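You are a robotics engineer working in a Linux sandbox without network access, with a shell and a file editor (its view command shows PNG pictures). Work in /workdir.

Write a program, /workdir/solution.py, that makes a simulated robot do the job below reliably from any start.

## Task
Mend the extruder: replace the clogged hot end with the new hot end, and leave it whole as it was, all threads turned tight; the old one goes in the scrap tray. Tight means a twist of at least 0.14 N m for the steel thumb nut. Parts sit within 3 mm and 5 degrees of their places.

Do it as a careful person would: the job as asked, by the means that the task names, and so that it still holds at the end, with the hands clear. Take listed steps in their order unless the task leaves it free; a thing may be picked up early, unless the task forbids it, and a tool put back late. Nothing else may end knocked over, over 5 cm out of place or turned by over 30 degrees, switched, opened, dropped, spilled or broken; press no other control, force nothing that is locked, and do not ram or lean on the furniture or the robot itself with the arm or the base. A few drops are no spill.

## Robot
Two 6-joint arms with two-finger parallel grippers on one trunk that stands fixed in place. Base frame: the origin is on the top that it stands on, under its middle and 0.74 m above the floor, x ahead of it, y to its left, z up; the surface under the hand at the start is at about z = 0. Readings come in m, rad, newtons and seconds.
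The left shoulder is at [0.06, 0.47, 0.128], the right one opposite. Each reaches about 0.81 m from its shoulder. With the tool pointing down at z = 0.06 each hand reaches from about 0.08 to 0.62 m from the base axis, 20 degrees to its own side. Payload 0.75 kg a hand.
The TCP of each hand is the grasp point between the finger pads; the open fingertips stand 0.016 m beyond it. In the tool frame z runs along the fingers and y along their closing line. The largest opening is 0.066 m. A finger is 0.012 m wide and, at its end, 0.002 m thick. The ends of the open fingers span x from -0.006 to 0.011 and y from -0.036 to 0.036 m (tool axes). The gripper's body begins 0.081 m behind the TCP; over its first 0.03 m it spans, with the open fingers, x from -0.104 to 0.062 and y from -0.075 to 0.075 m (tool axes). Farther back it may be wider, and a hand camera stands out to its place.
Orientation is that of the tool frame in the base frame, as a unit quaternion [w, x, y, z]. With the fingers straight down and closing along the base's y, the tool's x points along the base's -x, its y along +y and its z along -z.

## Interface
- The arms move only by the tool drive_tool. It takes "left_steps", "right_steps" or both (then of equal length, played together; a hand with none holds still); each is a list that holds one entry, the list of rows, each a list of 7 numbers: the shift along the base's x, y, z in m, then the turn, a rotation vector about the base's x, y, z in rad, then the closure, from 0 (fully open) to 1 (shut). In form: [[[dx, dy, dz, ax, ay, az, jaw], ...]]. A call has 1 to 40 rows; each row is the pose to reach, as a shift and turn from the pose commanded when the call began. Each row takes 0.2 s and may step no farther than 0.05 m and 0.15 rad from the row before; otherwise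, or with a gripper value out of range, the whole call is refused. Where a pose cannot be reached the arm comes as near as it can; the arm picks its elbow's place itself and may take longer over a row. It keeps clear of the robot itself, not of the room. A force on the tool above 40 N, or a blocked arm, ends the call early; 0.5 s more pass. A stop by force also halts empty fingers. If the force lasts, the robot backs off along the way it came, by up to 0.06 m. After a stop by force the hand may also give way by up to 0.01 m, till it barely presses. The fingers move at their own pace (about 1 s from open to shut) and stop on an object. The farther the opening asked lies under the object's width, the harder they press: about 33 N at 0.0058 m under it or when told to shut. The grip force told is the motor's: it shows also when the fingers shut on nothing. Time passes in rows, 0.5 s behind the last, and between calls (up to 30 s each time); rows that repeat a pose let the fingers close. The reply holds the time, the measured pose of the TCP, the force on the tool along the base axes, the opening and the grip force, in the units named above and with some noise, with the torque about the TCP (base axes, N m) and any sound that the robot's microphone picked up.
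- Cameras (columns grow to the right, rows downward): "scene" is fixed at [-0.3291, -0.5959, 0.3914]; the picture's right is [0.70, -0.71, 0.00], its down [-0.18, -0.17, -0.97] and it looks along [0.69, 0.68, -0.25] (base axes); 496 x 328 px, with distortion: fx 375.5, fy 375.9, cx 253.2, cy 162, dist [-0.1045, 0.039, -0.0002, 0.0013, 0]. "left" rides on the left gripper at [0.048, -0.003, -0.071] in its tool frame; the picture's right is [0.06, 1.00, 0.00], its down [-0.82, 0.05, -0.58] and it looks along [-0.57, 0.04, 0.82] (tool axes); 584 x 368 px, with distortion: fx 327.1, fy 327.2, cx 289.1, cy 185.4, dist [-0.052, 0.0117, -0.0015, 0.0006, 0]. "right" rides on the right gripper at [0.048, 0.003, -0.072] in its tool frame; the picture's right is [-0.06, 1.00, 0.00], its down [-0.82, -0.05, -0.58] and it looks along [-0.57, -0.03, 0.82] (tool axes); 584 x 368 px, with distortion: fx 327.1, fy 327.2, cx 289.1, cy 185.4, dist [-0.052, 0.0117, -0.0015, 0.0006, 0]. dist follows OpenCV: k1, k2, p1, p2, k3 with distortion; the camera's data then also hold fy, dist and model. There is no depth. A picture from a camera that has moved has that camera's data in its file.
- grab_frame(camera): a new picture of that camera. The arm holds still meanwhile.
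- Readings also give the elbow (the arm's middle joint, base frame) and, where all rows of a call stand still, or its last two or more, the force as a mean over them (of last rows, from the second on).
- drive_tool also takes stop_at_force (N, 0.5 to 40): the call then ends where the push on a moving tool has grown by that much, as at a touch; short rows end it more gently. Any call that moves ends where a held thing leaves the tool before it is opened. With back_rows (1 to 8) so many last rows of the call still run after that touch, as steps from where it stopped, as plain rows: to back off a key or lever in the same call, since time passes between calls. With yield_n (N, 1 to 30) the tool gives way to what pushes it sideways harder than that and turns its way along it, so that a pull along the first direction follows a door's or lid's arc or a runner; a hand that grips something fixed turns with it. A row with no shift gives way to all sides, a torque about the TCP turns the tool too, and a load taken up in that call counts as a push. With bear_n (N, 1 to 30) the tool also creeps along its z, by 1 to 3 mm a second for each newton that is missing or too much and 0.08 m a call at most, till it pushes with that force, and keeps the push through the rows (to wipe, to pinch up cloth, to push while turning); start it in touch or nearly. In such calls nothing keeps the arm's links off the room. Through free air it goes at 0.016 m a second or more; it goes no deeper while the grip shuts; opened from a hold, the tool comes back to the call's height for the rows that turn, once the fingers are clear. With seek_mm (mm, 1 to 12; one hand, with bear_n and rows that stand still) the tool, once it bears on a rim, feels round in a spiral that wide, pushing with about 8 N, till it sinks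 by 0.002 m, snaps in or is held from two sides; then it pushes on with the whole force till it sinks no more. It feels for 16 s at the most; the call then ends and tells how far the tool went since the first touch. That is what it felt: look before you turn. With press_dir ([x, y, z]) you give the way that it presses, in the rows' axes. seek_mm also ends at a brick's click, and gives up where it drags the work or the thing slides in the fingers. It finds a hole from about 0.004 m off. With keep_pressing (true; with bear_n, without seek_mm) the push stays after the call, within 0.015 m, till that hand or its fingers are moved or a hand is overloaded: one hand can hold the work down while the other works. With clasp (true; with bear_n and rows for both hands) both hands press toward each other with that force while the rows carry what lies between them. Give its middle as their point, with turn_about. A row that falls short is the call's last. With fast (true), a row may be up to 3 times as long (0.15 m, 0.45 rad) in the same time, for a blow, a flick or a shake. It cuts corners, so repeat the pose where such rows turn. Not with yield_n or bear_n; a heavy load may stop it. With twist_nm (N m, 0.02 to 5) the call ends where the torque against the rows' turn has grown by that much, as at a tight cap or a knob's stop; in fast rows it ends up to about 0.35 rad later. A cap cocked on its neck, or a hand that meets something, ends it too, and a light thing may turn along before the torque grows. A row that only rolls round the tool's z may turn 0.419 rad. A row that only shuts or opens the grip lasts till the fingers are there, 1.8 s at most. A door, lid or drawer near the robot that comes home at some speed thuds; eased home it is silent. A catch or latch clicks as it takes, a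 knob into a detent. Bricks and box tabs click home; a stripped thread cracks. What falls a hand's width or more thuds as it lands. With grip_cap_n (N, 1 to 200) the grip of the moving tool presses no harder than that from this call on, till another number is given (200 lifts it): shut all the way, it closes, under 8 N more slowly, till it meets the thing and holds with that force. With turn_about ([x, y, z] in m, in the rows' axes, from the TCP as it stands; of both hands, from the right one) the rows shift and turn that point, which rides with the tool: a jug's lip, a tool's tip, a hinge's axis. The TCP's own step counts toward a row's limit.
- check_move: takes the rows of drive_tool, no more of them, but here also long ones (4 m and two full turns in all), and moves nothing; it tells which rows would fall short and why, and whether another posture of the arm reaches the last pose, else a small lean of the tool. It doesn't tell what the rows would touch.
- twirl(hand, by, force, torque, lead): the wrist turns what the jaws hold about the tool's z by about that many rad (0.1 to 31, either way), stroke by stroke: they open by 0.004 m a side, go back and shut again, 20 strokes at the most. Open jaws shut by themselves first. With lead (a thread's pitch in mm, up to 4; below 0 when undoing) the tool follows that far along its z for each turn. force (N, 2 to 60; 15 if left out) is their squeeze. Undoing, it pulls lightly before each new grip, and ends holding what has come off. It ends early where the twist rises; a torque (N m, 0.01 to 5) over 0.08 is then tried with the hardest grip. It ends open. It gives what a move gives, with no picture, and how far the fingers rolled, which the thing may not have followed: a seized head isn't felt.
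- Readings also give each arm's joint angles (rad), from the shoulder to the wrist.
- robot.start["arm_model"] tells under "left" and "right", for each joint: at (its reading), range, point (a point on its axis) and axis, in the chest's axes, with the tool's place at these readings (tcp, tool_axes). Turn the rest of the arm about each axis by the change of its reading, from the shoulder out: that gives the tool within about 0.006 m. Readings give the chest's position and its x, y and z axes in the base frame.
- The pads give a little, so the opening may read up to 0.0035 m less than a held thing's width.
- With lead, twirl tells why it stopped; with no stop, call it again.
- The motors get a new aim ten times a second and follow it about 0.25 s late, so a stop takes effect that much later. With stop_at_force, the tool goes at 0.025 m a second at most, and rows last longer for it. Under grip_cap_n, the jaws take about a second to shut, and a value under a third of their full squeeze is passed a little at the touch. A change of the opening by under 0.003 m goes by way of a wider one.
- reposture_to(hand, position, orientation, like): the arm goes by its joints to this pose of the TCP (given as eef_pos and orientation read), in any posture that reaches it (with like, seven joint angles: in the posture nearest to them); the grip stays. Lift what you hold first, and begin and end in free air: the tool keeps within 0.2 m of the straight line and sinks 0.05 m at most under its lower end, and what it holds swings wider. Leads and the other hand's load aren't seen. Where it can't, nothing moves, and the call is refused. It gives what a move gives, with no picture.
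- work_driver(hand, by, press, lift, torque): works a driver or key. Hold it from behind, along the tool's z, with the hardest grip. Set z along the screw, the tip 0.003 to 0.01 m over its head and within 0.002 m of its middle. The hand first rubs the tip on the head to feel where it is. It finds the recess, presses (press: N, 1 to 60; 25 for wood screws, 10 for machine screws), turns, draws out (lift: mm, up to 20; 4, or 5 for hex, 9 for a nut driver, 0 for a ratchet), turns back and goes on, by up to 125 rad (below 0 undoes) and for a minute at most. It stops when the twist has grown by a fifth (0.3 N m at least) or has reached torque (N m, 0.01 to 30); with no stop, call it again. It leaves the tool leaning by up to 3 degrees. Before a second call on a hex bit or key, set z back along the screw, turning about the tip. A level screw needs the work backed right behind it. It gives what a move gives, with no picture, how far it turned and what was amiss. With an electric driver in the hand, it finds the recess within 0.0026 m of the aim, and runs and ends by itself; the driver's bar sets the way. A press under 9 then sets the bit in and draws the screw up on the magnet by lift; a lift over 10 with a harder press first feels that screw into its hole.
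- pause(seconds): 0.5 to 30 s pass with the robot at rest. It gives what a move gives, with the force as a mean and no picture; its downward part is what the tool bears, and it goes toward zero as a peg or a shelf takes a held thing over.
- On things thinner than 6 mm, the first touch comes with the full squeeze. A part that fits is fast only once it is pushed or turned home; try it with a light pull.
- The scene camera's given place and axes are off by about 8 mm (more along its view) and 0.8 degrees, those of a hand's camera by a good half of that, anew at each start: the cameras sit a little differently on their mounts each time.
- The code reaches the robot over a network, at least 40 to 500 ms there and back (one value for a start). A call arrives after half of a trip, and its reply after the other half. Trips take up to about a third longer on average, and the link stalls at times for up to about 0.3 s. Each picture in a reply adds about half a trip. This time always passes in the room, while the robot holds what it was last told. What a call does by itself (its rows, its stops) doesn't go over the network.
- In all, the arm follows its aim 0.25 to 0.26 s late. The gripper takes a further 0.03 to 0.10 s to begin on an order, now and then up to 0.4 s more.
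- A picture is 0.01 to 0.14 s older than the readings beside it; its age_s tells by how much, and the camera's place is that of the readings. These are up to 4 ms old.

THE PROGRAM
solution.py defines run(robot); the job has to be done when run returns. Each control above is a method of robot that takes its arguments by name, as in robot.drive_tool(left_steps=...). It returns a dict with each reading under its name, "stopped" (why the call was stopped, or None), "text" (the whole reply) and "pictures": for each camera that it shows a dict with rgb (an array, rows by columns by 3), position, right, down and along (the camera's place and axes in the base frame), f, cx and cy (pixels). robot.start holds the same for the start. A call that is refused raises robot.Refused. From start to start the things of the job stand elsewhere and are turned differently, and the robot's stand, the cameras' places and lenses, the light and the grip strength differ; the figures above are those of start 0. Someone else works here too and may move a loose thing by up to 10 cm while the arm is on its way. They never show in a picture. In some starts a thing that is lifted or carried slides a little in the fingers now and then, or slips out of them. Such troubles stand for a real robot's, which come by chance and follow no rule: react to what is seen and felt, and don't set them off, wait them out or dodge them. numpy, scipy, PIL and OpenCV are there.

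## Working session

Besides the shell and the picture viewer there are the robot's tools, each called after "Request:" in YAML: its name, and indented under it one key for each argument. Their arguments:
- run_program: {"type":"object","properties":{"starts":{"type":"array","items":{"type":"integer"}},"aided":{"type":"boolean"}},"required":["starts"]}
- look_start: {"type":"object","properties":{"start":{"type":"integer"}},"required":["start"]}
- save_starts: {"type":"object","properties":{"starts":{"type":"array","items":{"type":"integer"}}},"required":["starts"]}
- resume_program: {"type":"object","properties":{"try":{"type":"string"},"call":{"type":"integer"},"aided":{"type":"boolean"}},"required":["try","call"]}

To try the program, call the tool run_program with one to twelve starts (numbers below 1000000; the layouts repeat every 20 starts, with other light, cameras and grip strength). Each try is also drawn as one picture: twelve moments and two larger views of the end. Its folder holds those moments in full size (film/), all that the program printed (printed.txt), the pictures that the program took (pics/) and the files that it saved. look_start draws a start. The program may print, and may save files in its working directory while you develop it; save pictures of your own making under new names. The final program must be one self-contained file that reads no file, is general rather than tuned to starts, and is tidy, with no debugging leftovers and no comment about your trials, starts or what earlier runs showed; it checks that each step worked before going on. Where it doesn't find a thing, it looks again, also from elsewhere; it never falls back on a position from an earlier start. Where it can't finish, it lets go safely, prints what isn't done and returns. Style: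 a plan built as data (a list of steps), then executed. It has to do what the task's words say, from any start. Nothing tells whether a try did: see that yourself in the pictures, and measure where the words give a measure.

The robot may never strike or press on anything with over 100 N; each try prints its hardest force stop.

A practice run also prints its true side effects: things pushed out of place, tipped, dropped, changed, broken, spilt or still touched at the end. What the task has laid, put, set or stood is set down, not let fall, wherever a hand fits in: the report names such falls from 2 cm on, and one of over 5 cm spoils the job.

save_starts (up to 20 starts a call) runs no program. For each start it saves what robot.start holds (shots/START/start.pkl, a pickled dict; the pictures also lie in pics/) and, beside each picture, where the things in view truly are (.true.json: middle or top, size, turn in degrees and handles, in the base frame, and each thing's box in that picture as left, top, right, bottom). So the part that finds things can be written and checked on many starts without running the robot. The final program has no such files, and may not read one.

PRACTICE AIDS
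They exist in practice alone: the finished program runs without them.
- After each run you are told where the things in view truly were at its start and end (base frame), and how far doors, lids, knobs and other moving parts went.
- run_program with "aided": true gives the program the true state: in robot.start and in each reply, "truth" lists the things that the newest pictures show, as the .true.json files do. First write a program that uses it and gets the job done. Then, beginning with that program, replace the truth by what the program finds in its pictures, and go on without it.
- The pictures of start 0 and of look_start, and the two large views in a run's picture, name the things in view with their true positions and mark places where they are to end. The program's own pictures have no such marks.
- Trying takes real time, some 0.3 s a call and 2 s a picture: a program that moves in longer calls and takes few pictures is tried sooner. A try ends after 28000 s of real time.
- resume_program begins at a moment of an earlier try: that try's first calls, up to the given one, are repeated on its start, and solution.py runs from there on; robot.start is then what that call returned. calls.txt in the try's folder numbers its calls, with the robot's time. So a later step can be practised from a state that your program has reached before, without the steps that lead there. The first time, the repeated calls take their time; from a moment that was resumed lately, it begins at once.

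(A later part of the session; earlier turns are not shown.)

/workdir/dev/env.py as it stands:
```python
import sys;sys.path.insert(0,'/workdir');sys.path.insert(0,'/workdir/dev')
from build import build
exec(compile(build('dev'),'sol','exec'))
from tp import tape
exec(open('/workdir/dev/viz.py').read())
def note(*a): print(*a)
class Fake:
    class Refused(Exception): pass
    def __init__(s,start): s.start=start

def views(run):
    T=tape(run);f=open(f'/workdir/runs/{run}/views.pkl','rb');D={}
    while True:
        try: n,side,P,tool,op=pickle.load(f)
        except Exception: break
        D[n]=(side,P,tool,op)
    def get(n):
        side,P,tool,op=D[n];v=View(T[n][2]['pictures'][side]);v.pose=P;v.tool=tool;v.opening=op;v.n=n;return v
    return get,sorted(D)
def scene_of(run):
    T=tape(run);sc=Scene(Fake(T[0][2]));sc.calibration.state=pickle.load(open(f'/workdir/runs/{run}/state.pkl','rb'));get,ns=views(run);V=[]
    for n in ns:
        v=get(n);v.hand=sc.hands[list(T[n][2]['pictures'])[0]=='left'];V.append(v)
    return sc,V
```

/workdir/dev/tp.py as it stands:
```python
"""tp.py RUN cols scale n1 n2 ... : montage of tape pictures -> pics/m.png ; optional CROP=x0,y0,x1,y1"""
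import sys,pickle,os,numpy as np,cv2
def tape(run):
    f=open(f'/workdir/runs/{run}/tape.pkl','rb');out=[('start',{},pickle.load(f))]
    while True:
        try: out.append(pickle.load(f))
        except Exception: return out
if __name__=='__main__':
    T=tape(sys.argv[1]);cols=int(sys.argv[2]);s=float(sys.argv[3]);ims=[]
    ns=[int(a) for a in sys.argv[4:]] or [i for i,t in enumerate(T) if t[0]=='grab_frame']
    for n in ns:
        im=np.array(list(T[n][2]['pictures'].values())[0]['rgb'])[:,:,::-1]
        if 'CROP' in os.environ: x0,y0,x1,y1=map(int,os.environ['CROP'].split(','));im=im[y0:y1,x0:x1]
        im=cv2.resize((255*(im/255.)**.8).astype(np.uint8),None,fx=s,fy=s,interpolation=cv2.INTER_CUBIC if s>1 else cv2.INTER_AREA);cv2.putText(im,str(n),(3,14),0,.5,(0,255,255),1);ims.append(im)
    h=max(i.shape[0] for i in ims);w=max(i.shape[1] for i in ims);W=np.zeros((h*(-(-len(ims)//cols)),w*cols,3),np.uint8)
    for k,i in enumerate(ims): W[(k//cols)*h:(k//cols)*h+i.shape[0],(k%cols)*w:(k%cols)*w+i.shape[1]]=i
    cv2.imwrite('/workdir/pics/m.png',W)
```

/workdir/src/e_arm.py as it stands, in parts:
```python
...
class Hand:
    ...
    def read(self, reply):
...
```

```bash
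cd /workdir && cat src/d_vision.py; cat dev/viz.py build.py
```

```text
# ---------------------------------------------------------------- seeing

COLOUR_SOFTNESS = np.array([0.2, 0.05, 0.06], np.float32)
BORDER = 14


def camera_pose(picture):
    return pose(picture["position"], square([picture["right"], picture["down"], picture["along"]]))


def blobs(mask, smallest, most=15):
    """The columns and rows of each patch in the mask, the largest first."""
    _, labels, stats, _ = cv2.connectedComponentsWithStats(mask.astype(np.uint8))
    order = [i for i in np.argsort(-stats[:, 4]) if i > 0 and stats[i, 4] >= smallest]
    return [np.argwhere(labels == i)[:, ::-1] for i in order[:most]]


class View:
    """A picture without distortion, and how well each pixel suits each material."""

    def __init__(self, picture):
        rgb = np.asarray(picture["rgb"])[:, :, :3]
        self.pose = camera_pose(picture)
        self.f = float(picture["f"])
        self.centre = np.array([picture["cx"], picture["cy"]], float) + BORDER
        self.size = np.array(rgb.shape[1::-1]) + 2 * BORDER
        lens = np.array([[self.f, 0, picture["cx"]], [0, picture.get("fy", self.f), picture["cy"]], [0, 0, 1]])
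        ideal = np.array([[self.f, 0, self.centre[0]], [0, self.f, self.centre[1]], [0, 0, 1]])
        mx, my = cv2.initUndistortRectifyMap(lens, np.array(picture.get("dist", np.zeros(5)), float), None, ideal,
                                             tuple(int(n) for n in self.size), cv2.CV_32FC1)
        self.valid = (mx > 1) & (my > 1) & (mx < rgb.shape[1] - 2) & (my < rgb.shape[0] - 2)
        self.rgb = cv2.remap(rgb.astype(np.float32), mx, my, cv2.INTER_CUBIC, borderMode=cv2.BORDER_REPLICATE)
        logs = np.log(np.maximum(cv2.GaussianBlur(self.rgb, (0, 0), 0.8), 0) + 8)
        tint = np.dstack([logs.mean(2), logs[..., 0] - logs[..., 1], logs[..., 2] - logs[..., 1]])
        green = (tint[..., 1] < -0.06) & (tint[..., 2] < -0.04) & (tint[..., 0] > 4) & self.valid
        self.tint = tint - (np.median(tint[green], 0) if green.sum() > 500 else np.float32(TABLE_TINT))
        self.suits = np.ones((HIDDEN + 1,) + self.valid.shape, np.float32)
        for material, (low, high) in COLOURS.items():
            excess = np.maximum(np.maximum(np.float32(low) - self.tint, self.tint - np.float32(high)), 0)
            self.suits[material] = np.exp(-0.5 * ((excess / COLOUR_SOFTNESS) ** 2).sum(2))

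    def project(self, points):
        p = carry(inverse(self.pose), points)
        return self.f * p[..., :2] / np.maximum(p[..., 2:], 0.004) + self.centre

    def rays(self, pixels):
        flat = (np.asarray(pixels, float) - self.centre) / self.f
        return np.concatenate([flat, np.ones_like(flat[..., :1])], -1) @ self.pose[:3, :3].T

    def on_level(self, pixels, height):
        rays, eye = self.rays(pixels), self.pose[:3, 3]
        return eye + rays * (height - eye[2]) / np.minimum(rays[..., 2:], -0.02)

    def lookup(self, pixels):
        """Whole-number columns and rows of pixels, and whether they lie in the picture."""
        x, y = np.moveaxis(np.clip(np.rint(pixels), 0, self.size - 1).astype(int), -1, 0)
        return x, y, self.valid[y, x]

    def shows(self, points, material):
        """How well the picture suits the material at these points, and whether they lie in it."""
        x, y, seen = self.lookup(self.project(points))
        suits = cv2.erode(self.suits[material], np.ones((3, 3), np.uint8))
        return suits[y, x], seen & (carry(inverse(self.pose), points)[..., 2] > 0.02)

    def in_sight(self, points, bodies):
        """Which of the points lie in the picture, and not behind the bodies."""
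        pixels, depth = self.project(points), carry(inverse(self.pose), points)[:, 2]
        return self.lookup(pixels)[2] & (depth > 0.02) & (self.cast(pixels, bodies)[0] > depth - 3 * MM)

    def cast(self, pixels, bodies):
        """Depth and material of what the bodies, (solids, pose) pairs, show at these pixels."""
        depth, material = np.full(len(pixels), np.inf), np.full(len(pixels), ANY)
        rays = self.rays(pixels)
        for solids, T in bodies:
            eye, local = carry(inverse(T), self.pose[:3, 3]), rays @ T[:3, :3]
            for solid in solids:
                corners = carry(T, solid.corners)
                near = np.arange(len(pixels))
                if carry(inverse(self.pose), corners)[:, 2].min() > 0.004:
                    box = self.project(corners)
                    near = near[((pixels >= box.min(0)) & (pixels <= box.max(0))).all(1)]
                d, m = solid.entry(eye, local[near])
                first = d < depth[near]
                depth[near[first]], material[near[first]] = d[first], m[first]
        return depth, material


class Outline:
    """Points along the visible edges of some bodies, with the material expected on each side."""

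    def __init__(self, view, bodies, others=(), spacing=3.0):
        points, along, source = [], [], []
        for b, (solids, T) in enumerate(bodies):
            eye = carry(inverse(T), view.pose[:3, 3])
            for s, solid in enumerate(solids):
                front = (solid.normals @ eye > solid.offsets)[solid.edge_faces]
                kinds = solid.material[solid.edge_faces]
                shown = np.flatnonzero((front[:, 0] != front[:, 1]) | front.all(1) & (kinds[:, 0] != kinds[:, 1]))
                ends = carry(T, solid.corners[solid.edges[shown]])
                drawn = view.project(ends)
                length = np.minimum(np.linalg.norm(drawn[:, 1] - drawn[:, 0], axis=1), 900)
                reach = np.cumsum(length)
                marks = np.arange(spacing / 2, length.sum(), spacing)
                edge = np.minimum(np.searchsorted(reach, marks), len(reach) - 1)
                part = 1 - (reach[edge] - marks) / length[edge]
                points.append(ends[edge, 0] + part[:, None] * (ends[edge, 1] - ends[edge, 0]))
                along.append(ends[edge, 1] - ends[edge, 0])
                source.append(np.c_[np.full(len(edge), b), np.full(len(edge), s), shown[edge], part])
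        points, along, source = np.vstack(points), np.vstack(along), np.vstack(source)
        depth = carry(inverse(view.pose), points)[:, 2]
        pixels = view.project(points)
        keep = (depth > 0.015) & view.lookup(pixels)[2]
        points, along, source, depth, pixels = (a[keep] for a in (points, along, source, depth, pixels))
        step = view.project(points + along * 0.01) - pixels
        normals = np.c_[step[:, 1], -step[:, 0]] / np.maximum(np.linalg.norm(step, axis=1), 1e-9)[:, None]
        probes = (pixels + np.array([-0.3, 0.3, -2.2, 2.2])[:, None, None] * normals).reshape(-1, 2)
        hit, kind = (a.reshape(4, -1) for a in view.cast(probes, list(bodies) + list(others)))
        keep = ((hit[:2].min(0) > depth - 1.5 * MM) & (np.abs(hit[:2] - depth).min(0) < 4 * MM)
                & (kind[0] != kind[1]) & (kind[:2] == kind[2:]).all(0) & (kind != HIDDEN).all(0))
        self.points, self.normals, self.sides, self.source = points[keep], normals[keep], kind[2:, keep], source[keep]

    def thinned(self, count):
        thin, every = copy(self), max(1, len(self.points) // count)
        thin.points, thin.normals, thin.sides = self.points[::every], self.normals[::every], self.sides[:, ::every]
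        return thin

    def agreement(self, view, pixels, offset=2.0):
        """How well the colours on both sides of the points suit, for pixels of shape (..., points, 2)."""
        x, y, seen = zip(*(view.lookup(pixels + sign * offset * self.normals) for sign in (-1, 1)))
        score = 1.0
        for here, there in ((0, 1), (1, 0)):
            own = view.suits[self.sides[here], y[here], x[here]]
            unlike = 1 - 0.75 * view.suits[self.sides[there], y[here], x[here]]
            score = score * np.where(self.sides[here] == ANY, unlike, own) * seen[here]
        return score

    def match(self, view, reach):
        """For each point, the likeliest edge in the picture within reach along its normal, and a weight."""
        pixels = view.project(self.points)
        steps = np.arange(-reach - 2, reach + 2.01, 0.5)
        line = pixels + steps[:, None, None] * self.normals
        tangent = self.normals[:, ::-1] * [-1, 1]
        colour = 0
        for slide in (-1.0, 0.0, 1.0):
            at = (line + slide * tangent).astype(np.float32)
            colour = colour + cv2.remap(view.rgb, at[..., 0], at[..., 1], cv2.INTER_LINEAR) / 3
        slope = np.linalg.norm(colour[4:] - colour[:-4], axis=2)
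        steps, line = steps[2:-2], line[2:-2]
        peak = np.zeros(slope.shape, bool)
        peak[1:-1] = (slope[1:-1] >= slope[:-2]) & (slope[1:-1] > slope[2:])
        strength = np.clip((slope - 6) / (slope + 20), 0, 1)
        score = peak * strength * (0.02 + self.agreement(view, line))
        best = np.clip((score * np.exp(-0.5 * (steps[:, None] / reach) ** 2)).argmax(0), 1, len(steps) - 2)
        column = np.arange(len(pixels))
        before, top, behind = (slope[best + i, column] for i in (-1, 0, 1))
        fine = np.clip(0.25 * (before - behind) / np.minimum(before - 2 * top + behind, -1e-6), -0.5, 0.5)
        found = pixels + (steps[best] + fine)[:, None] * self.normals
        return found, np.clip(score[best, column] * 2, 0, 1)


class Fit:
    """The motion that brings bodies onto their edges in the pictures, and how well they then match."""

    def __init__(self, twist, centre, covariance, share=0.0, count=0):
        self.twist, self.centre, self.covariance = twist, centre, covariance
        self.motion, self.share, self.count = nudge(twist, centre), share, count


def slide_into_place(view, outline, centre, deviation):
    """Coarse search: breeds twists, within the deviation, till the colours beside the edges suit best."""
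    outline = outline.thinned(160)
    arms = outline.points - centre

    def drawn(twists):
        return view.project(outline.points + twists[:, None, :3] + np.cross(twists[:, None, 3:], arms))

    gain = np.linalg.norm(drawn(np.eye(6) * 1e-4) - drawn(np.zeros((1, 6))), axis=2).mean(1) / 1e-4
    random = np.random.default_rng(0)
    kept = np.zeros((1, 6))
    twists = random.normal(size=(1500, 6)) * deviation * 1.2
    for offset in np.geomspace(np.clip((gain * deviation).max() / 2, 3, 9), 2.5, 5):
        twists = np.vstack([kept, twists])
        pixels = drawn(twists)
        score = (outline.agreement(view, pixels, offset) + outline.agreement(view, pixels, 2.5)).mean(1)
        kept = twists[np.argsort(-score * np.exp(-0.01 * ((twists / deviation) ** 2).sum(1)))[:20]]
        twists = np.repeat(kept, 20, 0) + random.normal(size=(400, 6)) * np.minimum(0.5 * offset / gain, 0.4 * deviation)
    return kept[0]


def fit_edges(views, bodies, centre, deviation, coarse=True, reaches=(8, 5, 3, 2, 2)):
    """Moves the bodies as one, by about the given deviation at most, till their edges match the views.

    views holds (view, bodies that hide them) pairs.
    """
    twist = np.zeros(6)

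    def outlines():
        motion = nudge(twist, centre)
        placed = [(solids, motion @ T) for solids, T in bodies]
        drawn = [(view, Outline(view, placed, others)) for view, others in views]
        return [(view, outline) for view, outline in drawn if len(outline.points) >= 8]

    drawn = outlines()
    if coarse and drawn:
        twist = slide_into_place(*drawn[0], centre, deviation)
        drawn = outlines()
    for reach in reaches:
        if not drawn:
            return Fit(np.zeros(6), centre, np.diag(deviation ** 2))
        start = nudge(twist, centre)
        matches = [outline.match(view, reach) for view, outline in drawn]
        for scale in (reach / 2, reach / 3, max(reach / 5, 0.5)):
            motion = nudge(twist, centre) @ inverse(start)
            rows, errors, weights = [], [], []
            for (view, outline), (found, weight) in zip(drawn, matches):
                points = carry(motion, outline.points)
                local = carry(inverse(view.pose), points)
                n = outline.normals
                pull = np.c_[n, -(n * local[:, :2]).sum(1) / local[:, 2]] * view.f / local[:, 2:] @ view.pose[:3, :3].T
                rows.append(np.c_[pull, np.cross(points - centre - twist[:3], pull)])
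                errors.append(((found - view.project(points)) * n).sum(1))
                weights.append(weight)
            rows, errors, weights = np.vstack(rows), np.hstack(errors), np.hstack(weights)
            trust = weights / (1 + (errors / scale) ** 2) ** 2 / (2.5 * scale) ** 2
            information = (rows.T * trust) @ rows + np.diag(deviation ** -2.0)
            twist = twist + np.linalg.solve(information, (rows.T * trust) @ errors - twist / deviation ** 2)
        drawn = outlines()
    good = (np.abs(errors) < 1.0) & (weights > 0.2)
    return Fit(twist, centre, np.linalg.inv(information), float(good.mean()), int(good.sum()))

def overlay(view,bodies,others=(),s=2,box=None,reach=2):
    im=np.clip(255*(np.maximum(view.rgb,0)/255.)**0.7,0,255).astype(np.uint8)[:,:,::-1]
    im=cv2.resize(im,None,fx=s,fy=s,interpolation=cv2.INTER_CUBIC)
    o=Outline(view,bodies,others)
    if len(o.points):
        px=view.project(o.points);f,w=o.match(view,reach);e=np.linalg.norm(f-px,axis=1)
        for p,ww,ee in zip(px,w,e):
            c=(0,255,0) if ww>.2 and ee<1 else (0,255,255) if ww>.2 else (0,0,255)
            cv2.circle(im,(int((p[0]+.5)*s*16-8),int((p[1]+.5)*s*16-8)),14,c,-1,cv2.LINE_AA,4)
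    if box: im=im[box[1]*s:box[3]*s,box[0]*s:box[2]*s]
    return im
def grid(ims,cols,out):
    h=max(i.shape[0] for i in ims);w=max(i.shape[1] for i in ims)
    W=np.zeros((h*(-(-len(ims)//cols)),w*cols,3),np.uint8)
    for k,i in enumerate(ims): W[(k//cols)*h:(k//cols)*h+i.shape[0],(k%cols)*w:(k%cols)*w+i.shape[1]]=i
    cv2.imwrite(out,W)
def q2R(q): return Rotation.from_quat([q[1],q[2],q[3],q[0]]).as_matrix()
def readT(o,side): return pose(o[side+'_eef_pos'],q2R(o[side+'_orientation']))
import pickle,time
np.set_printoptions(suppress=True,linewidth=200,precision=2)
"""build.py [experiment.py] -> solution.py (dev build);  build.py final -> tidy build"""
import sys,glob,re
def source(files): return '\n'.join(open(f).read().rstrip('\n')+'\n' for f in files)
def build(arg):
    src=source(sorted(glob.glob('/workdir/src/*.py')))
    if arg=='final':
        src=''.join(l for l in src.splitlines(True) if not l.lstrip().startswith('#DEV'))
        return re.sub(r'\n{4,}','\n\n\n',src)
    src=re.sub(r'#DEV ','',src)+open('/workdir/dev/hook.py').read()
    if arg and arg!='dev': src+='\n'+open(arg).read()
    return src
if __name__=='__main__':
    s=build(sys.argv[1] if len(sys.argv)>1 else None);compile(s,'solution.py','exec');open('/workdir/solution.py','w').write(s);print(len(s.splitlines()),'lines')
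```

```bash
cd /workdir && grep -n -A45 "===== take off the left nut" runs/014_start4/log.txt | cut -c1-260; OMP_NUM_THREADS=1 python -c "
exec(open('dev/env.py').read())
T=tape('014_start4')
for n in (158,159,160,161): print(n,T[n][2]['text'],'\n')
"
```

```text
297:===== take off the left nut 147
298- #148 348s drive r 40  F [1.3, 0.8, -2.0] Tz -0.01 w 0.0656 0.0  
299- #149 350s drive r 7  F [0.2, -1.1, -0.6] Tz 0.04 w 0.0656 0.0  
300-travel left [  1.25  49.51 154.  ] (19, np.float64(0.307))
301- #150 355s drive l 22  F [0.9, -3.3, 0.9] Tz -0.01 w 0.066 0.1  
302- #151 pic left
303-stand left [-0.2  -1.69  0.33 -0.29 -0.03  0.01] sd [0.12 0.08 0.27 0.17 0.25 0.12] 0.96 228
304-match left nut 151 [ 0.03 -0.16 -0.26 -0.12  0.01 -0.72] sd [0.2  0.47 0.89 1.67 1.83 3.17] share 0.79 72 alike 0.94
305- #152 358s drive l 2  F [-0.4, 2.8, -1.9] Tz -0.02 w 0.026 0.1  
306-   settle [  4.98  -2.88 -18.06  -1.16  -0.55   0.43]
307- #153 360s drive l 6  F [-1.3, 2.6, -1.3] Tz 0.01 w 0.026 0.0  
308-   settle [-0.26 -0.46  0.12 -0.19  0.11 -0.26]
309- #154 362s drive l 5  F [0.0, -0.5, -1.4] Tz 0.0 w 0.026 0.1  
310-   creep [ 0.14 -0.39  0.62 -0.29 -0.09 -0.11]
311- #155 363s drive l 4  F [-0.1, 1.0, -0.9] Tz 0.0 w 0.026 0.2  
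312-   creep [ 0.46 -0.73 -0.41 -0.27 -0.13  0.04]
313-   settle [ 0.49 -0.8  -2.42 -0.27 -0.13  0.04]
314- #156 365s drive l 4  F [-1.8, 3.9, -2.0] Tz 0.01 w 0.026 0.0  
315-   settle [-0.17 -0.5  -1.24 -0.27 -0.3   0.04]
316- #157 366s drive l 4  F [0.1, -1.0, -0.8] Tz 0.02 w 0.026 0.0  
317-   settle [-0.89 -0.12 -0.04 -0.35 -0.22  0.04]
318- #158 368s drive l 4  F [-1.5, 1.2, -1.7] Tz 0.02 w 0.026 0.0  
319-   settle [ 0.09  0.23 -0.35 -0.19 -0.54  0.04]
320- #159 369s drive l 2  F [1.6, -2.6, 1.3] Tz -0.01 w 0.0188 32.9  
321- #160 372s drive l 15  F [-1.2, 3.8, 4.4] Tz -0.04 w 0.0188 33.5  ['left hand out of reach, approached as far as the arm can: row 10 (row 10: joint 6 at its end (1 is at the shoulder); short by 0.002 m and 0.07 rad)']
322-TROUBLE take_off_nut the left arm stopped: out of reach
323- #161 372s drive l 1  F [-2.0, 5.7, 4.3] Tz -0.05 w 0.0188 32.8  
324- #162 374s drive l 2  F [1.1, -2.2, -1.7] Tz -0.01 w 0.0258 0.0  
325-TROUBLE get_clear the left arm cannot move straight there
326-travel left [  1.25  49.51 154.  ] None
327-TROUBLE take_off_nut there is no free way for the left hand
328- #163 376s drive l 1  F [0.7, -4.2, -0.4] Tz 0.0 w 0.0258 0.0  
329-TROUBLE get_clear the left arm cannot move straight there
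330-travel left [  1.25  49.51 154.  ] None
331-TROUBLE take_off_nut there is no free way for the left hand
332- #164 378s drive l 1  F [0.3, -1.0, -0.4] Tz -0.02 w 0.0258 0.0  
333-TROUBLE get_clear the left arm cannot move straight there
334-travel left [  1.25  49.51 154.  ] None
335-TROUBLE take_off_nut there is no free way for the left hand
336- #165 380s drive l 1  F [1.0, -1.8, 0.8] Tz -0.11 w 0.0258 0.3  
337-TROUBLE get_clear the left arm cannot move straight there
338-TROUBLE park the left hand cannot make way
158 time: 367.6
left_eef_pos: [0.2502, 0.0542, 0.1168]
left_orientation: [0.005, 0.719, 0.695, 0.001]
left_force: [-1.5, 1.2, -1.7]
left_ft_torque: [-0.18, -0.18, 0.02]
left_gripper_width: 0.026
left_gripper_force: 0.0
left_joint angles: [1.145, 0.37, 0.0, 1.436, -0.007, 1.328, -0.459]
left_elbow: [0.1278, 0.3209, 0.3857]
right_eef_pos: [0.2569, -0.395, 0.316]
right_orientation: [0.016, 0.012, 0.999, 0.027]
right_force: [-1.3, 0.2, -0.5]
right_ft_torque: [-0.06, -0.04, -0.02]
right_gripper_width: 0.0656
right_gripper_force: 0.0
right_joint angles: [0.326, -0.475, 0.0, 1.73, 0.042, 1.84, 0.361]
right_elbow: [-0.0199, -0.497, 0.4219]
left joints allow a turn about the tool's z of: [2.443, -3.491]
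chest position: [-0.0001, 0.0001, 0.128]
chest axes: [[1.0, 0.0, 0.0], [0.0, 1.0, 0.0], [0.0, 0.0, 1.0]] 

159 time: 368.9
left_eef_pos: [0.2508, 0.0542, 0.117]
left_orientation: [0.005, 0.719, 0.695, 0.0]
left_force: [1.6, -2.6, 1.3]
left_mean force: [0.2, -1.79, -0.51]
left_ft_torque: [0.23, -0.06, -0.01]
left_gripper_width: 0.0188
left_gripper_force: 32.9
left_joint angles: [1.143, 0.37, 0.0, 1.436, -0.005, 1.326, -0.463]
left_elbow: [0.1278, 0.3209, 0.3857]
right_eef_pos: [0.2569, -0.395, 0.3159]
right_orientation: [0.016, 0.012, 0.999, 0.027]
right_force: [-1.0, 0.5, -0.3]
right_mean force: [-0.45, -0.48, -0.06]
right_ft_torque: [-0.06, -0.02, -0.02]
right_gripper_width: 0.0656
right_gripper_force: 0.1
right_joint angles: [0.326, -0.475, 0.0, 1.73, 0.042, 1.84, 0.361]
right_elbow: [-0.0199, -0.497, 0.4219]
left joints allow a turn about the tool's z of: [2.443, -3.491]
chest position: [-0.0001, 0.0001, 0.128]
chest axes: [[1.0, 0.0, 0.0], [0.0, 1.0, 0.0], [0.0, 0.0, 1.0]] 

160 time: 371.6
left_eef_pos: [0.2495, 0.0626, 0.1171]
left_orientation: [-0.005, 0.817, -0.576, -0.005]
left_force: [-1.2, 3.8, 4.4]
left_ft_torque: [0.19, -0.05, -0.04]
left_gripper_width: 0.0188
left_gripper_force: 33.5
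left_joint angles: [1.138, 0.356, 0.0, 1.456, -0.005, 1.342, 3.049]
left_elbow: [0.1271, 0.324, 0.3883]
left hand out of reach, approached as far as the arm can: row 10 (row 10: joint 6 at its end (1 is at the shoulder); short by 0.002 m and 0.07 rad)
right_eef_pos: [0.2569, -0.3949, 0.3158]
right_orientation: [0.016, 0.012, 0.999, 0.027]
right_force: [-1.0, 0.2, 0.2]
right_ft_torque: [-0.01, -0.04, -0.03]
right_gripper_width: 0.0656
right_gripper_force: 0.0
right_joint angles: [0.326, -0.475, 0.0, 1.73, 0.042, 1.84, 0.361]
right_elbow: [-0.0199, -0.497, 0.4219]
left joints allow a turn about the tool's z of: [6.109, 0.0]
chest position: [-0.0001, 0.0001, 0.128]
chest axes: [[1.0, 0.0, 0.0], [0.0, 1.0, 0.0], [0.0, 0.0, 1.0]] 

161 time: 372.5
left_eef_pos: [0.2494, 0.0626, 0.1171]
left_orientation: [-0.005, 0.819, -0.574, -0.004]
left_force: [-2.0, 5.7, 4.3]
left_ft_torque: [0.41, 0.19, -0.05]
left_gripper_width: 0.0188
left_gripper_force: 32.8
left_joint angles: [1.138, 0.356, 0.0, 1.457, -0.005, 1.34, 3.058]
left_elbow: [0.127, 0.3249, 0.389]
right_eef_pos: [0.2569, -0.3949, 0.3158]
right_orientation: [0.016, 0.012, 0.999, 0.027]
right_force: [-1.0, -1.3, 0.0]
right_ft_torque: [-0.07, 0.0, 0.0]
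right_gripper_width: 0.0656
right_gripper_force: 0.1
right_joint angles: [0.326, -0.475, 0.0, 1.73, 0.042, 1.84, 0.361]
right_elbow: [-0.0199, -0.497, 0.4219]
left joints allow a turn about the tool's z of: [6.109, 0.0]
chest position: [-0.0001, 0.0001, 0.128]
chest axes: [[1.0, 0.0, 0.0], [0.0, 1.0, 0.0], [0.0, 0.0, 1.0]] 
```

```bash
cd /workdir && awk '/===== lay the clogged/,0' runs/014_start0/log.txt | cut -c1-200 | head -170
```

```text
===== lay the clogged hot end in the scrap tray 248
 #249 602s drive r 25  F [-2.2, 0.2, -2.2] Tz -0.02 w 0.066 0.0  
travel left [-38.04 335.05 141.06] (12, np.float64(0.296))
 #250 607s drive l 23  F [1.1, -0.8, -1.5] Tz 0.02 w 0.066 0.0  
 #251 pic left
stand left [ 1.06 -0.66  0.25 -0.14  0.13 -0.23] sd [0.42 1.56 0.6  0.29 0.34 0.32] 0.8 148
match tray 251 [-2.29 -0.34 -1.12 -0.41 -1.32  0.5 ] sd [0.12 0.38 0.46 0.33 0.4  0.14] share 0.65 147 alike 0.86
best grip clogged hot end -4.47 left [-20.51   3.56  97.14 150.9  -19.87  81.93] 30
travel left [-56.97  13.33 121.65] (20, np.float64(0.147))
 #252 625s drive l 36  F [-1.0, 1.6, -0.4] Tz 0.06 w 0.066 0.1  
 #253 pic left
stand left [-0.27 -1.3   1.15  0.19  0.22  0.01] sd [0.06 0.09 0.09 0.1  0.1  0.09] 0.93 383
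match clogged hot end 253 [-0.49  0.17 -0.54  0.23  1.54 -0.02] sd [1.17 0.62 1.04 1.12 1.24 3.65] share 1.00 49 alike 1.00
 #254 628s drive l 2  F [-0.4, -2.5, -1.3] Tz 0.14 w 0.03 0.0  
   settle [ 8.78  0.88 12.49 -1.38  0.11  1.51]
 #255 630s drive l 5  F [-0.5, -3.8, -1.2] Tz -0.12 w 0.03 0.1  
   settle [-1.4  -0.32  1.89 -0.16  0.12 -0.08]
 #256 631s drive l 4  F [0.6, -0.4, -2.9] Tz -0.09 w 0.03 0.1  
   settle [-0.39 -0.65  1.08  0.27 -0.61 -0.34]
 #257 633s drive l 5  F [-0.4, 4.1, -0.9] Tz -0.09 w 0.03 0.0  
   creep [-0.21 -0.04 -1.92  0.25  0.19 -0.12]
 #258 635s drive l 5  F [0.0, 1.5, -0.4] Tz -0.06 w 0.03 0.0  
   creep [ 0.42  0.3  -1.23  0.21  0.21  0.28]
 #259 637s drive l 5  F [-1.0, 0.4, 0.2] Tz -0.08 w 0.03 0.0  
   creep [ 0.5  -0.25 -1.95  0.41  0.05  0.16]
 #260 639s drive l 5  F [0.0, -0.4, 0.1] Tz -0.12 w 0.03 0.1  
   creep [ 0.47 -0.1  -2.27  0.23  0.11  0.09]
 #261 640s drive l 4  F [0.5, -3.2, 0.2] Tz -0.05 w 0.03 0.0  
   creep [ 0.2  -0.12 -2.82  0.51  0.09  0.31]
   settle [ 3.39 -0.86 -5.15  0.51  0.09  0.31]
 #262 642s drive l 4  F [0.5, -2.7, -0.4] Tz 0.02 w 0.03 0.1  
   settle [-0.57 -0.84 -1.7   0.15  0.05  0.01]
 #263 644s drive l 4  F [-0.2, -4.2, 0.0] Tz 0.11 w 0.03 0.1  
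   settle [-0.17  0.86 -1.3   0.28  0.02  0.47]
 #264 645s drive l 4  F [0.9, 3.7, 0.1] Tz -0.08 w 0.03 0.1  
   settle [ 0.16 -0.35 -0.24  0.06 -0.19  0.1 ]
 #265 647s drive l 2  F [-0.8, 2.0, -0.2] Tz -0.15 w 0.0107 33.1  
 #266 648s drive l 5  F [-0.4, 1.4, -1.4] Tz -0.13 w 0.0107 32.4  
   creep [ 0.23  0.12  1.66 -0.06  0.24 -0.08]
 #267 650s drive l 5  F [2.4, -10.5, -1.5] Tz 0.15 w 0.0107 33.2  
   creep [ 0.53  0.71  5.31 -0.27 -0.15 -0.04]
 #268 652s drive l 5  F [0.2, -4.0, -1.6] Tz 0.13 w 0.0107 32.9  
   creep [ 0.33 -0.48  4.35 -0.26 -0.12 -0.06]
 #269 654s drive l 5  F [-0.2, -5.3, -1.6] Tz 0.12 w 0.0107 32.8  
   creep [-0.05  0.63  3.58 -0.07  0.1  -0.14]
 #270 656s drive l 5  F [-0.6, 4.5, -3.3] Tz -0.1 w 0.0107 33.0  
   creep [-0.08  0.13  4.72 -0.39 -0.02 -0.31]
 #271 658s drive l 5  F [0.0, 4.8, -1.6] Tz -0.03 w 0.0107 33.0  
   creep [-0.34  0.23  4.26 -0.02  0.06 -0.28]
 #272 660s drive l 5  F [1.4, -10.7, -0.6] Tz 0.11 w 0.0107 33.3  
   creep [-0.29  2.01  7.22 -0.18  0.11  0.  ]
 #273 661s drive l 4  F [-0.2, -6.2, -1.3] Tz 0.08 w 0.0107 33.1  
 #274 pic left
match clogged hot end 274 [ 0.09 -0.03  0.06  0.02 -0.09  0.04] sd [1.4  0.82 1.6  1.93 2.13 1.85] share 0.11 3 alike 0.99
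match clogged hot end 274 [-3.2   0.27 -2.54 -0.59 -3.28 -0.82] sd [3.91 0.75 4.36 3.49 1.4  2.49] share 0.55 12 alike 0.99
TROUBLE scrap the clogged hot end doesn't lie right in the fingers
 #275 663s drive l 1  F [0.8, -4.4, -1.3] Tz 0.06 w 0.0107 33.3  
 #276 665s drive l 5  F [1.0, -6.0, -1.4] Tz 0.08 w 0.0107 32.8  
   creep [-0.29  0.39 -1.42 -0.03  0.2   0.08]
 #277 666s drive l 4  F [0.3, -2.7, -1.4] Tz 0.01 w 0.0107 33.2  
   creep [ 0.06  1.07 -1.48  0.06  0.05  0.11]
travel left [-53.57 264.85  81.67] (28, np.float64(0.232))
 #278 677s drive l 40  F [0.8, -0.7, 2.7] Tz -0.06 w 0.0107 33.2  
 #279 679s drive l 5  F [-0.6, 0.1, -2.7] Tz 0.07 w 0.0107 33.0  
 #280 pic left
match tray 280 [-1.37  3.17 -0.02 -0.05 -0.14 -0.03] sd [0.11 0.32 0.32 0.5  0.54 0.12] share 0.92 124 alike 0.67
travel left [-54.96 268.03  49.61] (3, np.float64(0.075))
 #281 683s drive l 6  F [-3.0, 1.7, -1.5] Tz 0.12 w 0.0107 33.6  
 #282 pic left
match clogged hot end 282 [-0.92  0.13 -0.38  0.01  2.37  0.1 ] sd [0.93 0.76 1.39 1.98 0.9  1.87] share 0.34 12 alike 0.96
match clogged hot end 282 [-0.68  0.83 -0.53  0.23  3.82  0.06] sd [1.11 0.87 1.57 3.3  1.25 2.49] share 0.59 20 alike 0.97
in hand clogged hot end [-1.85 -0.24  0.4   0.57  3.84 -0.09]
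   settle [  1.46  -1.93 -13.88  -3.99   0.78   0.15]
 #283 686s drive l 5  F [2.8, -1.5, -1.3] Tz -0.09 w 0.0107 32.9  
   settle [-2.65 -0.04 -0.22 -0.19  0.19 -0.37]
 #284 687s drive l 4  F [2.1, -1.8, -2.9] Tz 0.01 w 0.0107 32.6  
   settle [-0.93  0.78 -0.29  0.09 -0.14 -0.21]
 #285 689s drive l 5  F [2.6, -1.7, 1.4] Tz -0.2 w 0.0107 33.2  
   creep [-0.74  0.84 -3.02  0.28  0.13 -0.19]
 #286 691s drive l 5  F [1.8, 0.0, 3.4] Tz -0.08 w 0.0107 32.9  
   creep [-2.87  1.48 -5.95  0.6   0.65 -0.14]
set down clogged hot end height -5.1
 #287 692s drive l 1  F [0.8, -1.8, -1.2] Tz 0.09 w 0.0107 33.3  
 #288 693s drive l 2  F [1.7, -2.2, -3.3] Tz 0.13 w 0.0297 0.0  
 #289 696s drive l 9  F [-1.8, 0.5, -1.1] Tz -0.01 w 0.0297 0.0  
 #290 698s drive l 2  F [0.5, 0.2, 0.2] Tz -0.05 w 0.0658 0.0  
 #291 pic left
match clogged hot end 291 [-5.68 -2.49  1.31  0.27 -0.08  1.28] sd [0.67 1.79 1.25 1.72 2.44 1.56] share 0.29 20 alike 1.00
guess clogged hot end 291 0.93 [-51.48 275.26  16.56 -73.85 -56.67 -84.21]
match clogged hot end 291 [ -6.11 -13.88   5.04  -1.12   0.32   2.95] sd [0.7  2.47 1.47 0.96 2.83 0.62] share 0.39 39 alike 0.97
guess clogged hot end 291 0.89 [-33.65 263.54  16.56 110.84 -14.59 126.39]
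match clogged hot end 291 [-1.93  0.13  0.14  0.01  0.08  0.81] sd [1.22 2.43 2.33 2.97 2.41 4.77] share 0.01 2 alike 0.96
guess clogged hot end 291 0.76 [-38.32 279.06  48.3   32.27 -77.91  36.8 ]
match clogged hot end 291 [-22.24   2.83  -1.1    0.48  -0.73  -0.88] sd [0.34 2.31 1.82 2.46 2.45 1.07] share 0.06 12 alike 0.93
guess clogged hot end 291 0.76 [-43.98 286.44  48.3   21.56 -80.47  24.59]
match clogged hot end 291 [-3.61  0.31  0.51  0.03 -0.56 -8.39] sd [0.27 0.62 0.46 2.84 1.95 1.53] share 0.06 16 alike 0.80
guess clogged hot end 291 0.67 [-81.43 267.56  23.52  93.22 -38.61 106.29]
match clogged hot end 291 [-2.17 -1.5   0.6  -0.09 -0.12 -1.12] sd [1.95 3.65 2.35 2.89 2.86 3.93] share 0.01 2 alike 0.79
guess clogged hot end 291 0.65 [-75.77 274.94  23.52 102.3  -27.41 116.65]
match clogged hot end 291 [ 1.21 -0.01 -0.14  0.07  0.14  0.33] sd [1.35 3.26 2.57 2.95 2.77 4.22] share 0.03 5 alike 0.81
travel left [-57.2  336.85 137.59] (7, np.float64(0.138))
 #292 706s drive l 10  F [-2.2, 1.6, 0.4] Tz 0.0 w 0.0658 0.2  
 #293 pic left
stand left [ 0.4   0.06 -2.08 -0.03  0.25 -0.25] sd [0.44 1.48 0.58 0.29 0.37 0.32] 0.79 155
match clogged hot end 293 [-5.64 -2.39  1.02  0.11 -0.13  0.24] sd [0.36 1.8  1.69 1.14 2.42 0.88] share 0.53 31 alike 0.96
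===== put in the new hot end 293
off seat new hot end [-101.33 -112.66  -66.07  -56.55    5.14    0.  ]
best grip new hot end -3.04 right [-111.3  -120.33   23.5  -121.07  132.56    0.81] 11
 #294 715s drive l 24  F [-0.4, 0.7, 0.9] Tz -0.01 w 0.0658 0.1  
travel right [-111.29 -120.88   68.49] (16, np.float64(0.296))
 #295 720s drive r 19  F [0.3, 1.7, -0.3] Tz 0.01 w 0.066 0.0  
 #296 pic right
match new hot end 296 [-1.65 -0.07 -1.01 -0.52  0.07  0.25] sd [0.1  0.31 0.7  0.92 2.45 0.43] share 0.61 73 alike 0.84
 #297 723s drive r 2  F [0.6, 1.7, -0.8] Tz 0.02 w 0.033 0.0  
   settle [ 0.02  3.14 -0.52  0.32 -0.32 -0.08]
 #298 724s drive r 4  F [0.0, 0.5, -1.3] Tz -0.01 w 0.033 0.0  
   settle [-0.31  1.    0.58 -0.15  0.02  0.33]
 #299 726s drive r 5  F [0.2, 1.0, -1.9] Tz 0.02 w 0.033 0.0  
   creep [-0.05 -0.05 -0.18 -0.04 -0.   -0.19]
 #300 728s drive r 5  F [0.9, 2.3, -1.5] Tz 0.03 w 0.033 0.1  
   creep [-0.6  -0.9  -0.56  0.   -0.09  0.04]
 #301 730s drive r 5  F [0.6, 0.1, -1.3] Tz 0.05 w 0.033 0.1  
   creep [ 0.14 -0.74 -0.74  0.04 -0.17 -0.22]
 #302 732s drive r 5  F [0.5, 1.1, -0.5] Tz 0.05 w 0.033 0.0  
   creep [ 0.1  -1.1  -0.13  0.01 -0.02 -0.16]
 #303 733s drive r 4  F [0.3, 0.1, -2.5] Tz 0.05 w 0.033 0.0  
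   creep [-0.13 -1.47  0.19  0.23 -0.27  0.03]
   settle [-0.07 -1.4  -3.82  0.23 -0.27  0.03]
 #304 735s drive r 4  F [-0.5, 1.8, -2.3] Tz 0.06 w 0.033 0.1  
   settle [-0.2  -0.75  0.08  0.07 -0.11 -0.13]
 #305 736s drive r 4  F [1.5, 2.7, -2.5] Tz 0.03 w 0.033 0.1  
   settle [-0.2  -0.75 -0.02  0.07 -0.11 -0.13]
 #306 738s drive r 4  F [2.1, 1.4, -1.4] Tz 0.0 w 0.033 0.2  
   settle [ 0.39  0.43 -0.23  0.39 -0.13 -0.05]
 #307 740s drive r 2  F [0.0, 0.3, -0.1] Tz 0.03 w 0.0168 33.3  
 #308 742s drive r 5  F [0.2, -1.3, -0.9] Tz 0.0 w 0.0168 33.1  
   creep [-0.33  0.01 -1.21 -0.23  0.1   0.09]
 #309 743s drive r 5  F [-0.7, -1.5, -0.8] Tz 0.08 w 0.0168 33.1  
   creep [-0.15 -0.78 -0.8   0.01  0.02  0.1 ]
 #310 745s drive r 4  F [0.1, 2.3, -0.2] Tz 0.0 w 0.0168 33.5  
   creep [-0.06 -0.97 -1.1  -0.24 -0.05  0.1 ]
 #311 747s drive r 4  F [-1.1, -0.7, -2.2] Tz 0.01 w 0.0168 33.1  
 #312 pic right
match new hot end 312 [-0.81  0.52 -0.3  -0.18 -1.37  0.11] sd [0.16 0.08 0.33 1.91 0.63 0.36] share 0.65 80 alike 0.74
in hand new hot end [-0.97 -0.01 -0.52 -0.01 -1.69  0.16]
best grip new hot end -4.96 right [-159.28   64.38   27.18 -113.14  113.14   25.6 ] 3
best grip new hot end -3.94 left [-129.51  118.44   27.18  163.68   43.86  -37.04] 4
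best grip new hot end -4.85 left [-142.81  131.21   27.18  142.21   82.1   -32.18] 2
best grip new hot end -4.51 left [-160.72  135.62   27.18  113.14  113.14  -25.6 ] 2
best grip new hot end -3.33 left [-178.44  130.49   27.18   78.48  135.93  -17.76] 5
best grip new hot end -2.85 right [-176.39 -169.82   27.3   -82.19  142.35   12.65] 1
best grip new hot end -2.84 right [-159.28 -174.02   27.3  -117.85  117.85   18.14] 1
best grip new hot end -5.36 right [-141.56 -170.49   27.18 -142.21   82.1    32.18] 4
travel right [-154.74 -150.57   41.28] (26, np.float64(0.067))
 #313 756s drive r 29  F [0.8, 1.7, -2.9] Tz 0.03 w 0.0168 33.1  
 #314 pic right
match new hot end 314 [ 0.08  0.04 -0.18 -0.08  0.51 -0.04] sd [0.16 0.07 0.32 1.91 0.55 0.33] share 0.67 83 alike 0.87
in hand new hot end [-0.92  0.04 -0.51 -0.09 -1.18  0.12]
   settle [ -0.03  -0.2  -13.56  -0.65   0.03  -0.37]
 #315 759s drive r 5  F [1.0, 3.3, -3.3] Tz 0.02 w 0.0168 33.1  
   settle [-0.64 -0.09  0.28 -0.03  0.17  0.22]
 #316 760s drive r 5  F [-1.1, -0.3, 8.7] Tz -0.01 w 0.0168 33.1  
   creep [-0.16 -0.64 -1.98 -0.11  0.11  0.13]
 #317 762s drive r 5  F [0.5, 0.1, 2.2] Tz -0.02 w 0.0168 33.1 stopped in row 4 (right hand): the force on the tool passed its limit at 40 N (the readings are from after the stop); the commanded pose 
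TROUBLE put_on the right arm stopped: stopped in row 4 (right hand): the force on the tool passed its limit at 40 N (the readings are from after the stop); the commanded pose is now the measured one
 #318 763s drive r 1  F [-1.0, -4.2, 10.0] Tz 0.0 w 0.0168 33.0  ['stops so far: 1, the hardest at 40 N']
 #319 765s drive r 5  F [0.1, 2.6, -0.5] Tz 0.03 w 0.0168 32.8  ['stops so far: 1, the hardest at 40 N']
   creep [-1.2  -3.09  1.08 -0.66 -0.    0.16]
 #320 767s drive r 5  F [1.0, 2.1, -0.3] Tz 0.03 w 0.0168 33.0  ['stops so far: 1, the hardest at 40 N']
   creep [-1.04 -1.58  1.68 -0.66  0.01  0.17]
```

```bash
cd /workdir && awk '/#320 /,0' runs/014_start0/log.txt | cut -c1-200 | head -40; grep -n "set down" -B7 runs/014_start0/log.txt | cut -c1-150 | head -40; python dev/tp.py 014_start0 3 0.75 253 274 282 291 296 312
```

```text
 #320 767s drive r 5  F [1.0, 2.1, -0.3] Tz 0.03 w 0.0168 33.0  ['stops so far: 1, the hardest at 40 N']
   creep [-1.04 -1.58  1.68 -0.66  0.01  0.17]
off seat new hot end [-137.05 -149.    -54.41   49.91   27.65   -0.  ]
TROUBLE put_on there is no room to put the new hot end
 #321 768s drive r 1  F [-1.1, -1.6, 2.2] Tz -0.03 w 0.0168 33.2  ['stops so far: 1, the hardest at 40 N']
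 #322 770s drive r 5  F [1.1, 2.0, 0.7] Tz 0.05 w 0.0168 33.3  ['stops so far: 1, the hardest at 40 N']
   creep [-0.8  -2.29  1.17 -0.76  0.05  0.42]
 #323 772s drive r 5  F [-1.0, -2.6, 0.5] Tz 0.07 w 0.0168 32.8  ['stops so far: 1, the hardest at 40 N']
   creep [-1.33 -2.68  1.17 -0.98 -0.08  0.33]
off seat new hot end [-135.14 -143.89  -40.47   50.4    27.01   -0.  ]
TROUBLE put_on there is no room to put the new hot end
 #324 773s drive r 1  F [0.7, 1.6, 2.5] Tz 0.06 w 0.0168 33.1  ['stops so far: 1, the hardest at 40 N']
 #325 775s drive r 5  F [0.6, -0.1, 0.7] Tz 0.01 w 0.0168 32.8  ['stops so far: 1, the hardest at 40 N']
   creep [-2.31 -2.2   0.98 -0.66 -0.01  0.42]
 #326 777s drive r 5  F [1.7, 1.9, 0.8] Tz 0.03 w 0.0168 32.8  ['stops so far: 1, the hardest at 40 N']
   creep [-2.61 -3.1   1.07 -0.96  0.16  0.59]
off seat new hot end [-130.81 -136.92  -26.08   50.97   26.09   -0.  ]
TROUBLE put_on there is no room to put the new hot end
 #327 778s drive r 1  F [-0.8, -3.5, 1.1] Tz 0.04 w 0.0168 33.0  ['stops so far: 1, the hardest at 40 N']
 #328 780s drive r 5  F [1.0, 1.5, -0.8] Tz 0.08 w 0.0168 33.2  ['stops so far: 1, the hardest at 40 N']
   creep [-1.69 -2.6   1.98 -0.77  0.03  0.58]
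 #329 781s drive r 5  F [1.3, 2.2, 0.6] Tz 0.01 w 0.0168 33.5  ['stops so far: 1, the hardest at 40 N']
   creep [-1.81 -2.9   0.77 -0.86  0.11  0.43]
travel right [-154.79 -150.56   41.21] (3, np.float64(0.065))
 #330 784s drive r 6  F [1.2, 3.8, -2.8] Tz 0.05 w 0.0168 32.3  ['stops so far: 1, the hardest at 40 N']
 #331 pic right
match new hot end 331 [-0.62  0.04 -0.28 -0.01 -2.01  0.05] sd [0.15 0.07 0.3  1.91 0.58 0.39] share 0.65 82 alike 0.86
in hand new hot end [-1.43  0.06 -1.5  -0.09 -3.19  0.17]
   settle [-1.26 -3.09 -9.92  1.23  0.81  0.44]
 #332 787s drive r 5  F [1.2, 3.1, -3.4] Tz 0.05 w 0.0168 33.7  ['stops so far: 1, the hardest at 40 N']
   settle [-0.42  0.93  0.61  0.17  0.13 -0.18]
 #333 789s drive r 5  F [-0.5, -1.1, 3.1] Tz 0.0 w 0.0168 32.9  ['stops so far: 1, the hardest at 40 N']
   creep [ 0.48  0.11 -2.68 -0.41 -0.08 -0.12]
 #334 790s drive r 5  F [-3.0, -8.7, 29.6] Tz -0.06 w 0.0168 32.4  ['stops so far: 1, the hardest at 40 N']
   creep [ -1.08  -3.73 -10.4   -1.35   0.52   0.25]
set down new hot end height -1.2
 #335 791s drive r 1  F [0.7, 4.1, -3.0] Tz 0.0 w 0.0168 33.5  ['stops so far: 1, the hardest at 40 N']
 #336 794s drive r 2  F [-0.5, -2.2, 0.7] Tz -0.05 w 0.0328 0.1  ['stops so far: 1, the hardest at 40 N']
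 #337 796s drive r 9  F [-0.6, -2.4, 0.1] Tz 0.0 w 0.0328 0.1  ['stops so far: 1, the hardest at 40 N']
 #338 798s drive r 2  F [-1.3, -1.8, -0.5] Tz 0.03 w 0.0658 0.1  ['stops so far: 1, the hardest at 40 N']
237-   settle [  0.02   2.12 -12.95  -0.1   -0.52   0.39]
238- #123 316s drive r 5  F [0.2, -2.0, -1.8] Tz 0.0 w 0.0187 33.0  
239-   settle [ 0.92  0.41  0.42  0.02  0.16 -0.19]
240- #124 317s drive r 5  F [-0.1, -1.3, 2.0] Tz -0.04 w 0.0187 33.1  
241-   creep [-0.07 -0.66 -2.72 -0.22 -0.18  0.16]
242- #125 319s drive r 5  F [-1.1, -4.1, 14.3] Tz -0.03 w 0.0187 33.1  
243-   creep [ -0.32  -1.94 -10.47  -0.68   0.22   0.21]
244:set down right nut height -1.0
--
341-   settle [  1.07   3.55 -15.33   0.02  -0.12  -0.56]
342- #187 472s drive r 5  F [-0.1, 0.9, -1.9] Tz 0.04 w 0.0185 33.2  
343-   settle [-0.24 -0.94  0.86  0.   -0.14  0.12]
344- #188 474s drive r 5  F [-0.8, 2.6, 4.1] Tz -0.01 w 0.0185 33.1  
345-   creep [ 0.25  0.78 -2.1  -0.1   0.26  0.28]
346- #189 476s drive r 5  F [0.7, -6.9, 21.4] Tz -0.06 w 0.0185 32.8  
347-   creep [  0.17   0.47 -10.4   -0.57   0.21   0.31]
348:set down left nut height -1.2
--
399-   settle [  1.21   2.58 -12.56   0.11   0.13  -0.18]
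400- #215 527s drive r 5  F [0.9, 0.3, -2.1] Tz 0.01 w 0.0345 33.1  
401-   settle [ 1.19 -2.58  1.6  -0.02 -0.31 -0.08]
402- #216 529s drive r 4  F [2.0, 1.4, -3.3] Tz 0.01 w 0.0345 33.3  
403-   settle [-1.01  0.23  1.47  0.07  0.02  0.03]
404- #217 531s drive r 5  F [-4.0, -1.3, 0.4] Tz -0.05 w 0.0345 32.7  
405-   creep [-0.9   0.06 -5.64 -0.05  0.62  0.  ]
406:set down motor unit height 0.4
--
455-   settle [ 0.81  0.93 -8.34 -0.36 -0.58 -0.12]
456- #242 585s drive r 5  F [-1.0, 2.0, -1.8] Tz 0.04 w 0.053 31.8  
457-   settle [-0.31  0.2   0.91 -0.04  0.15 -0.02]
458- #243 587s drive r 5  F [-0.4, -1.3, 4.0] Tz 0.07 w 0.053 31.6  
459-   creep [ 0.12  0.08 -3.47 -0.32 -0.22 -0.23]
460- #244 589s drive r 5  F [0.2, -5.3, 20.5] Tz 0.05 w 0.053 32.2  
461-   creep [  0.78  -3.44 -11.08  -1.23  -0.41  -0.13]
462:set down clamp plate height -0.6
--
542-   settle [-2.65 -0.04 -0.22 -0.19  0.19 -0.37]
543- #284 687s drive l 4  F [2.1, -1.8, -2.9] Tz 0.01 w 0.0107 32.6  
544-   settle [-0.93  0.78 -0.29  0.09 -0.14 -0.21]
545- #285 689s drive l 5  F [2.6, -1.7, 1.4] Tz -0.2 w 0.0107 33.2  
```

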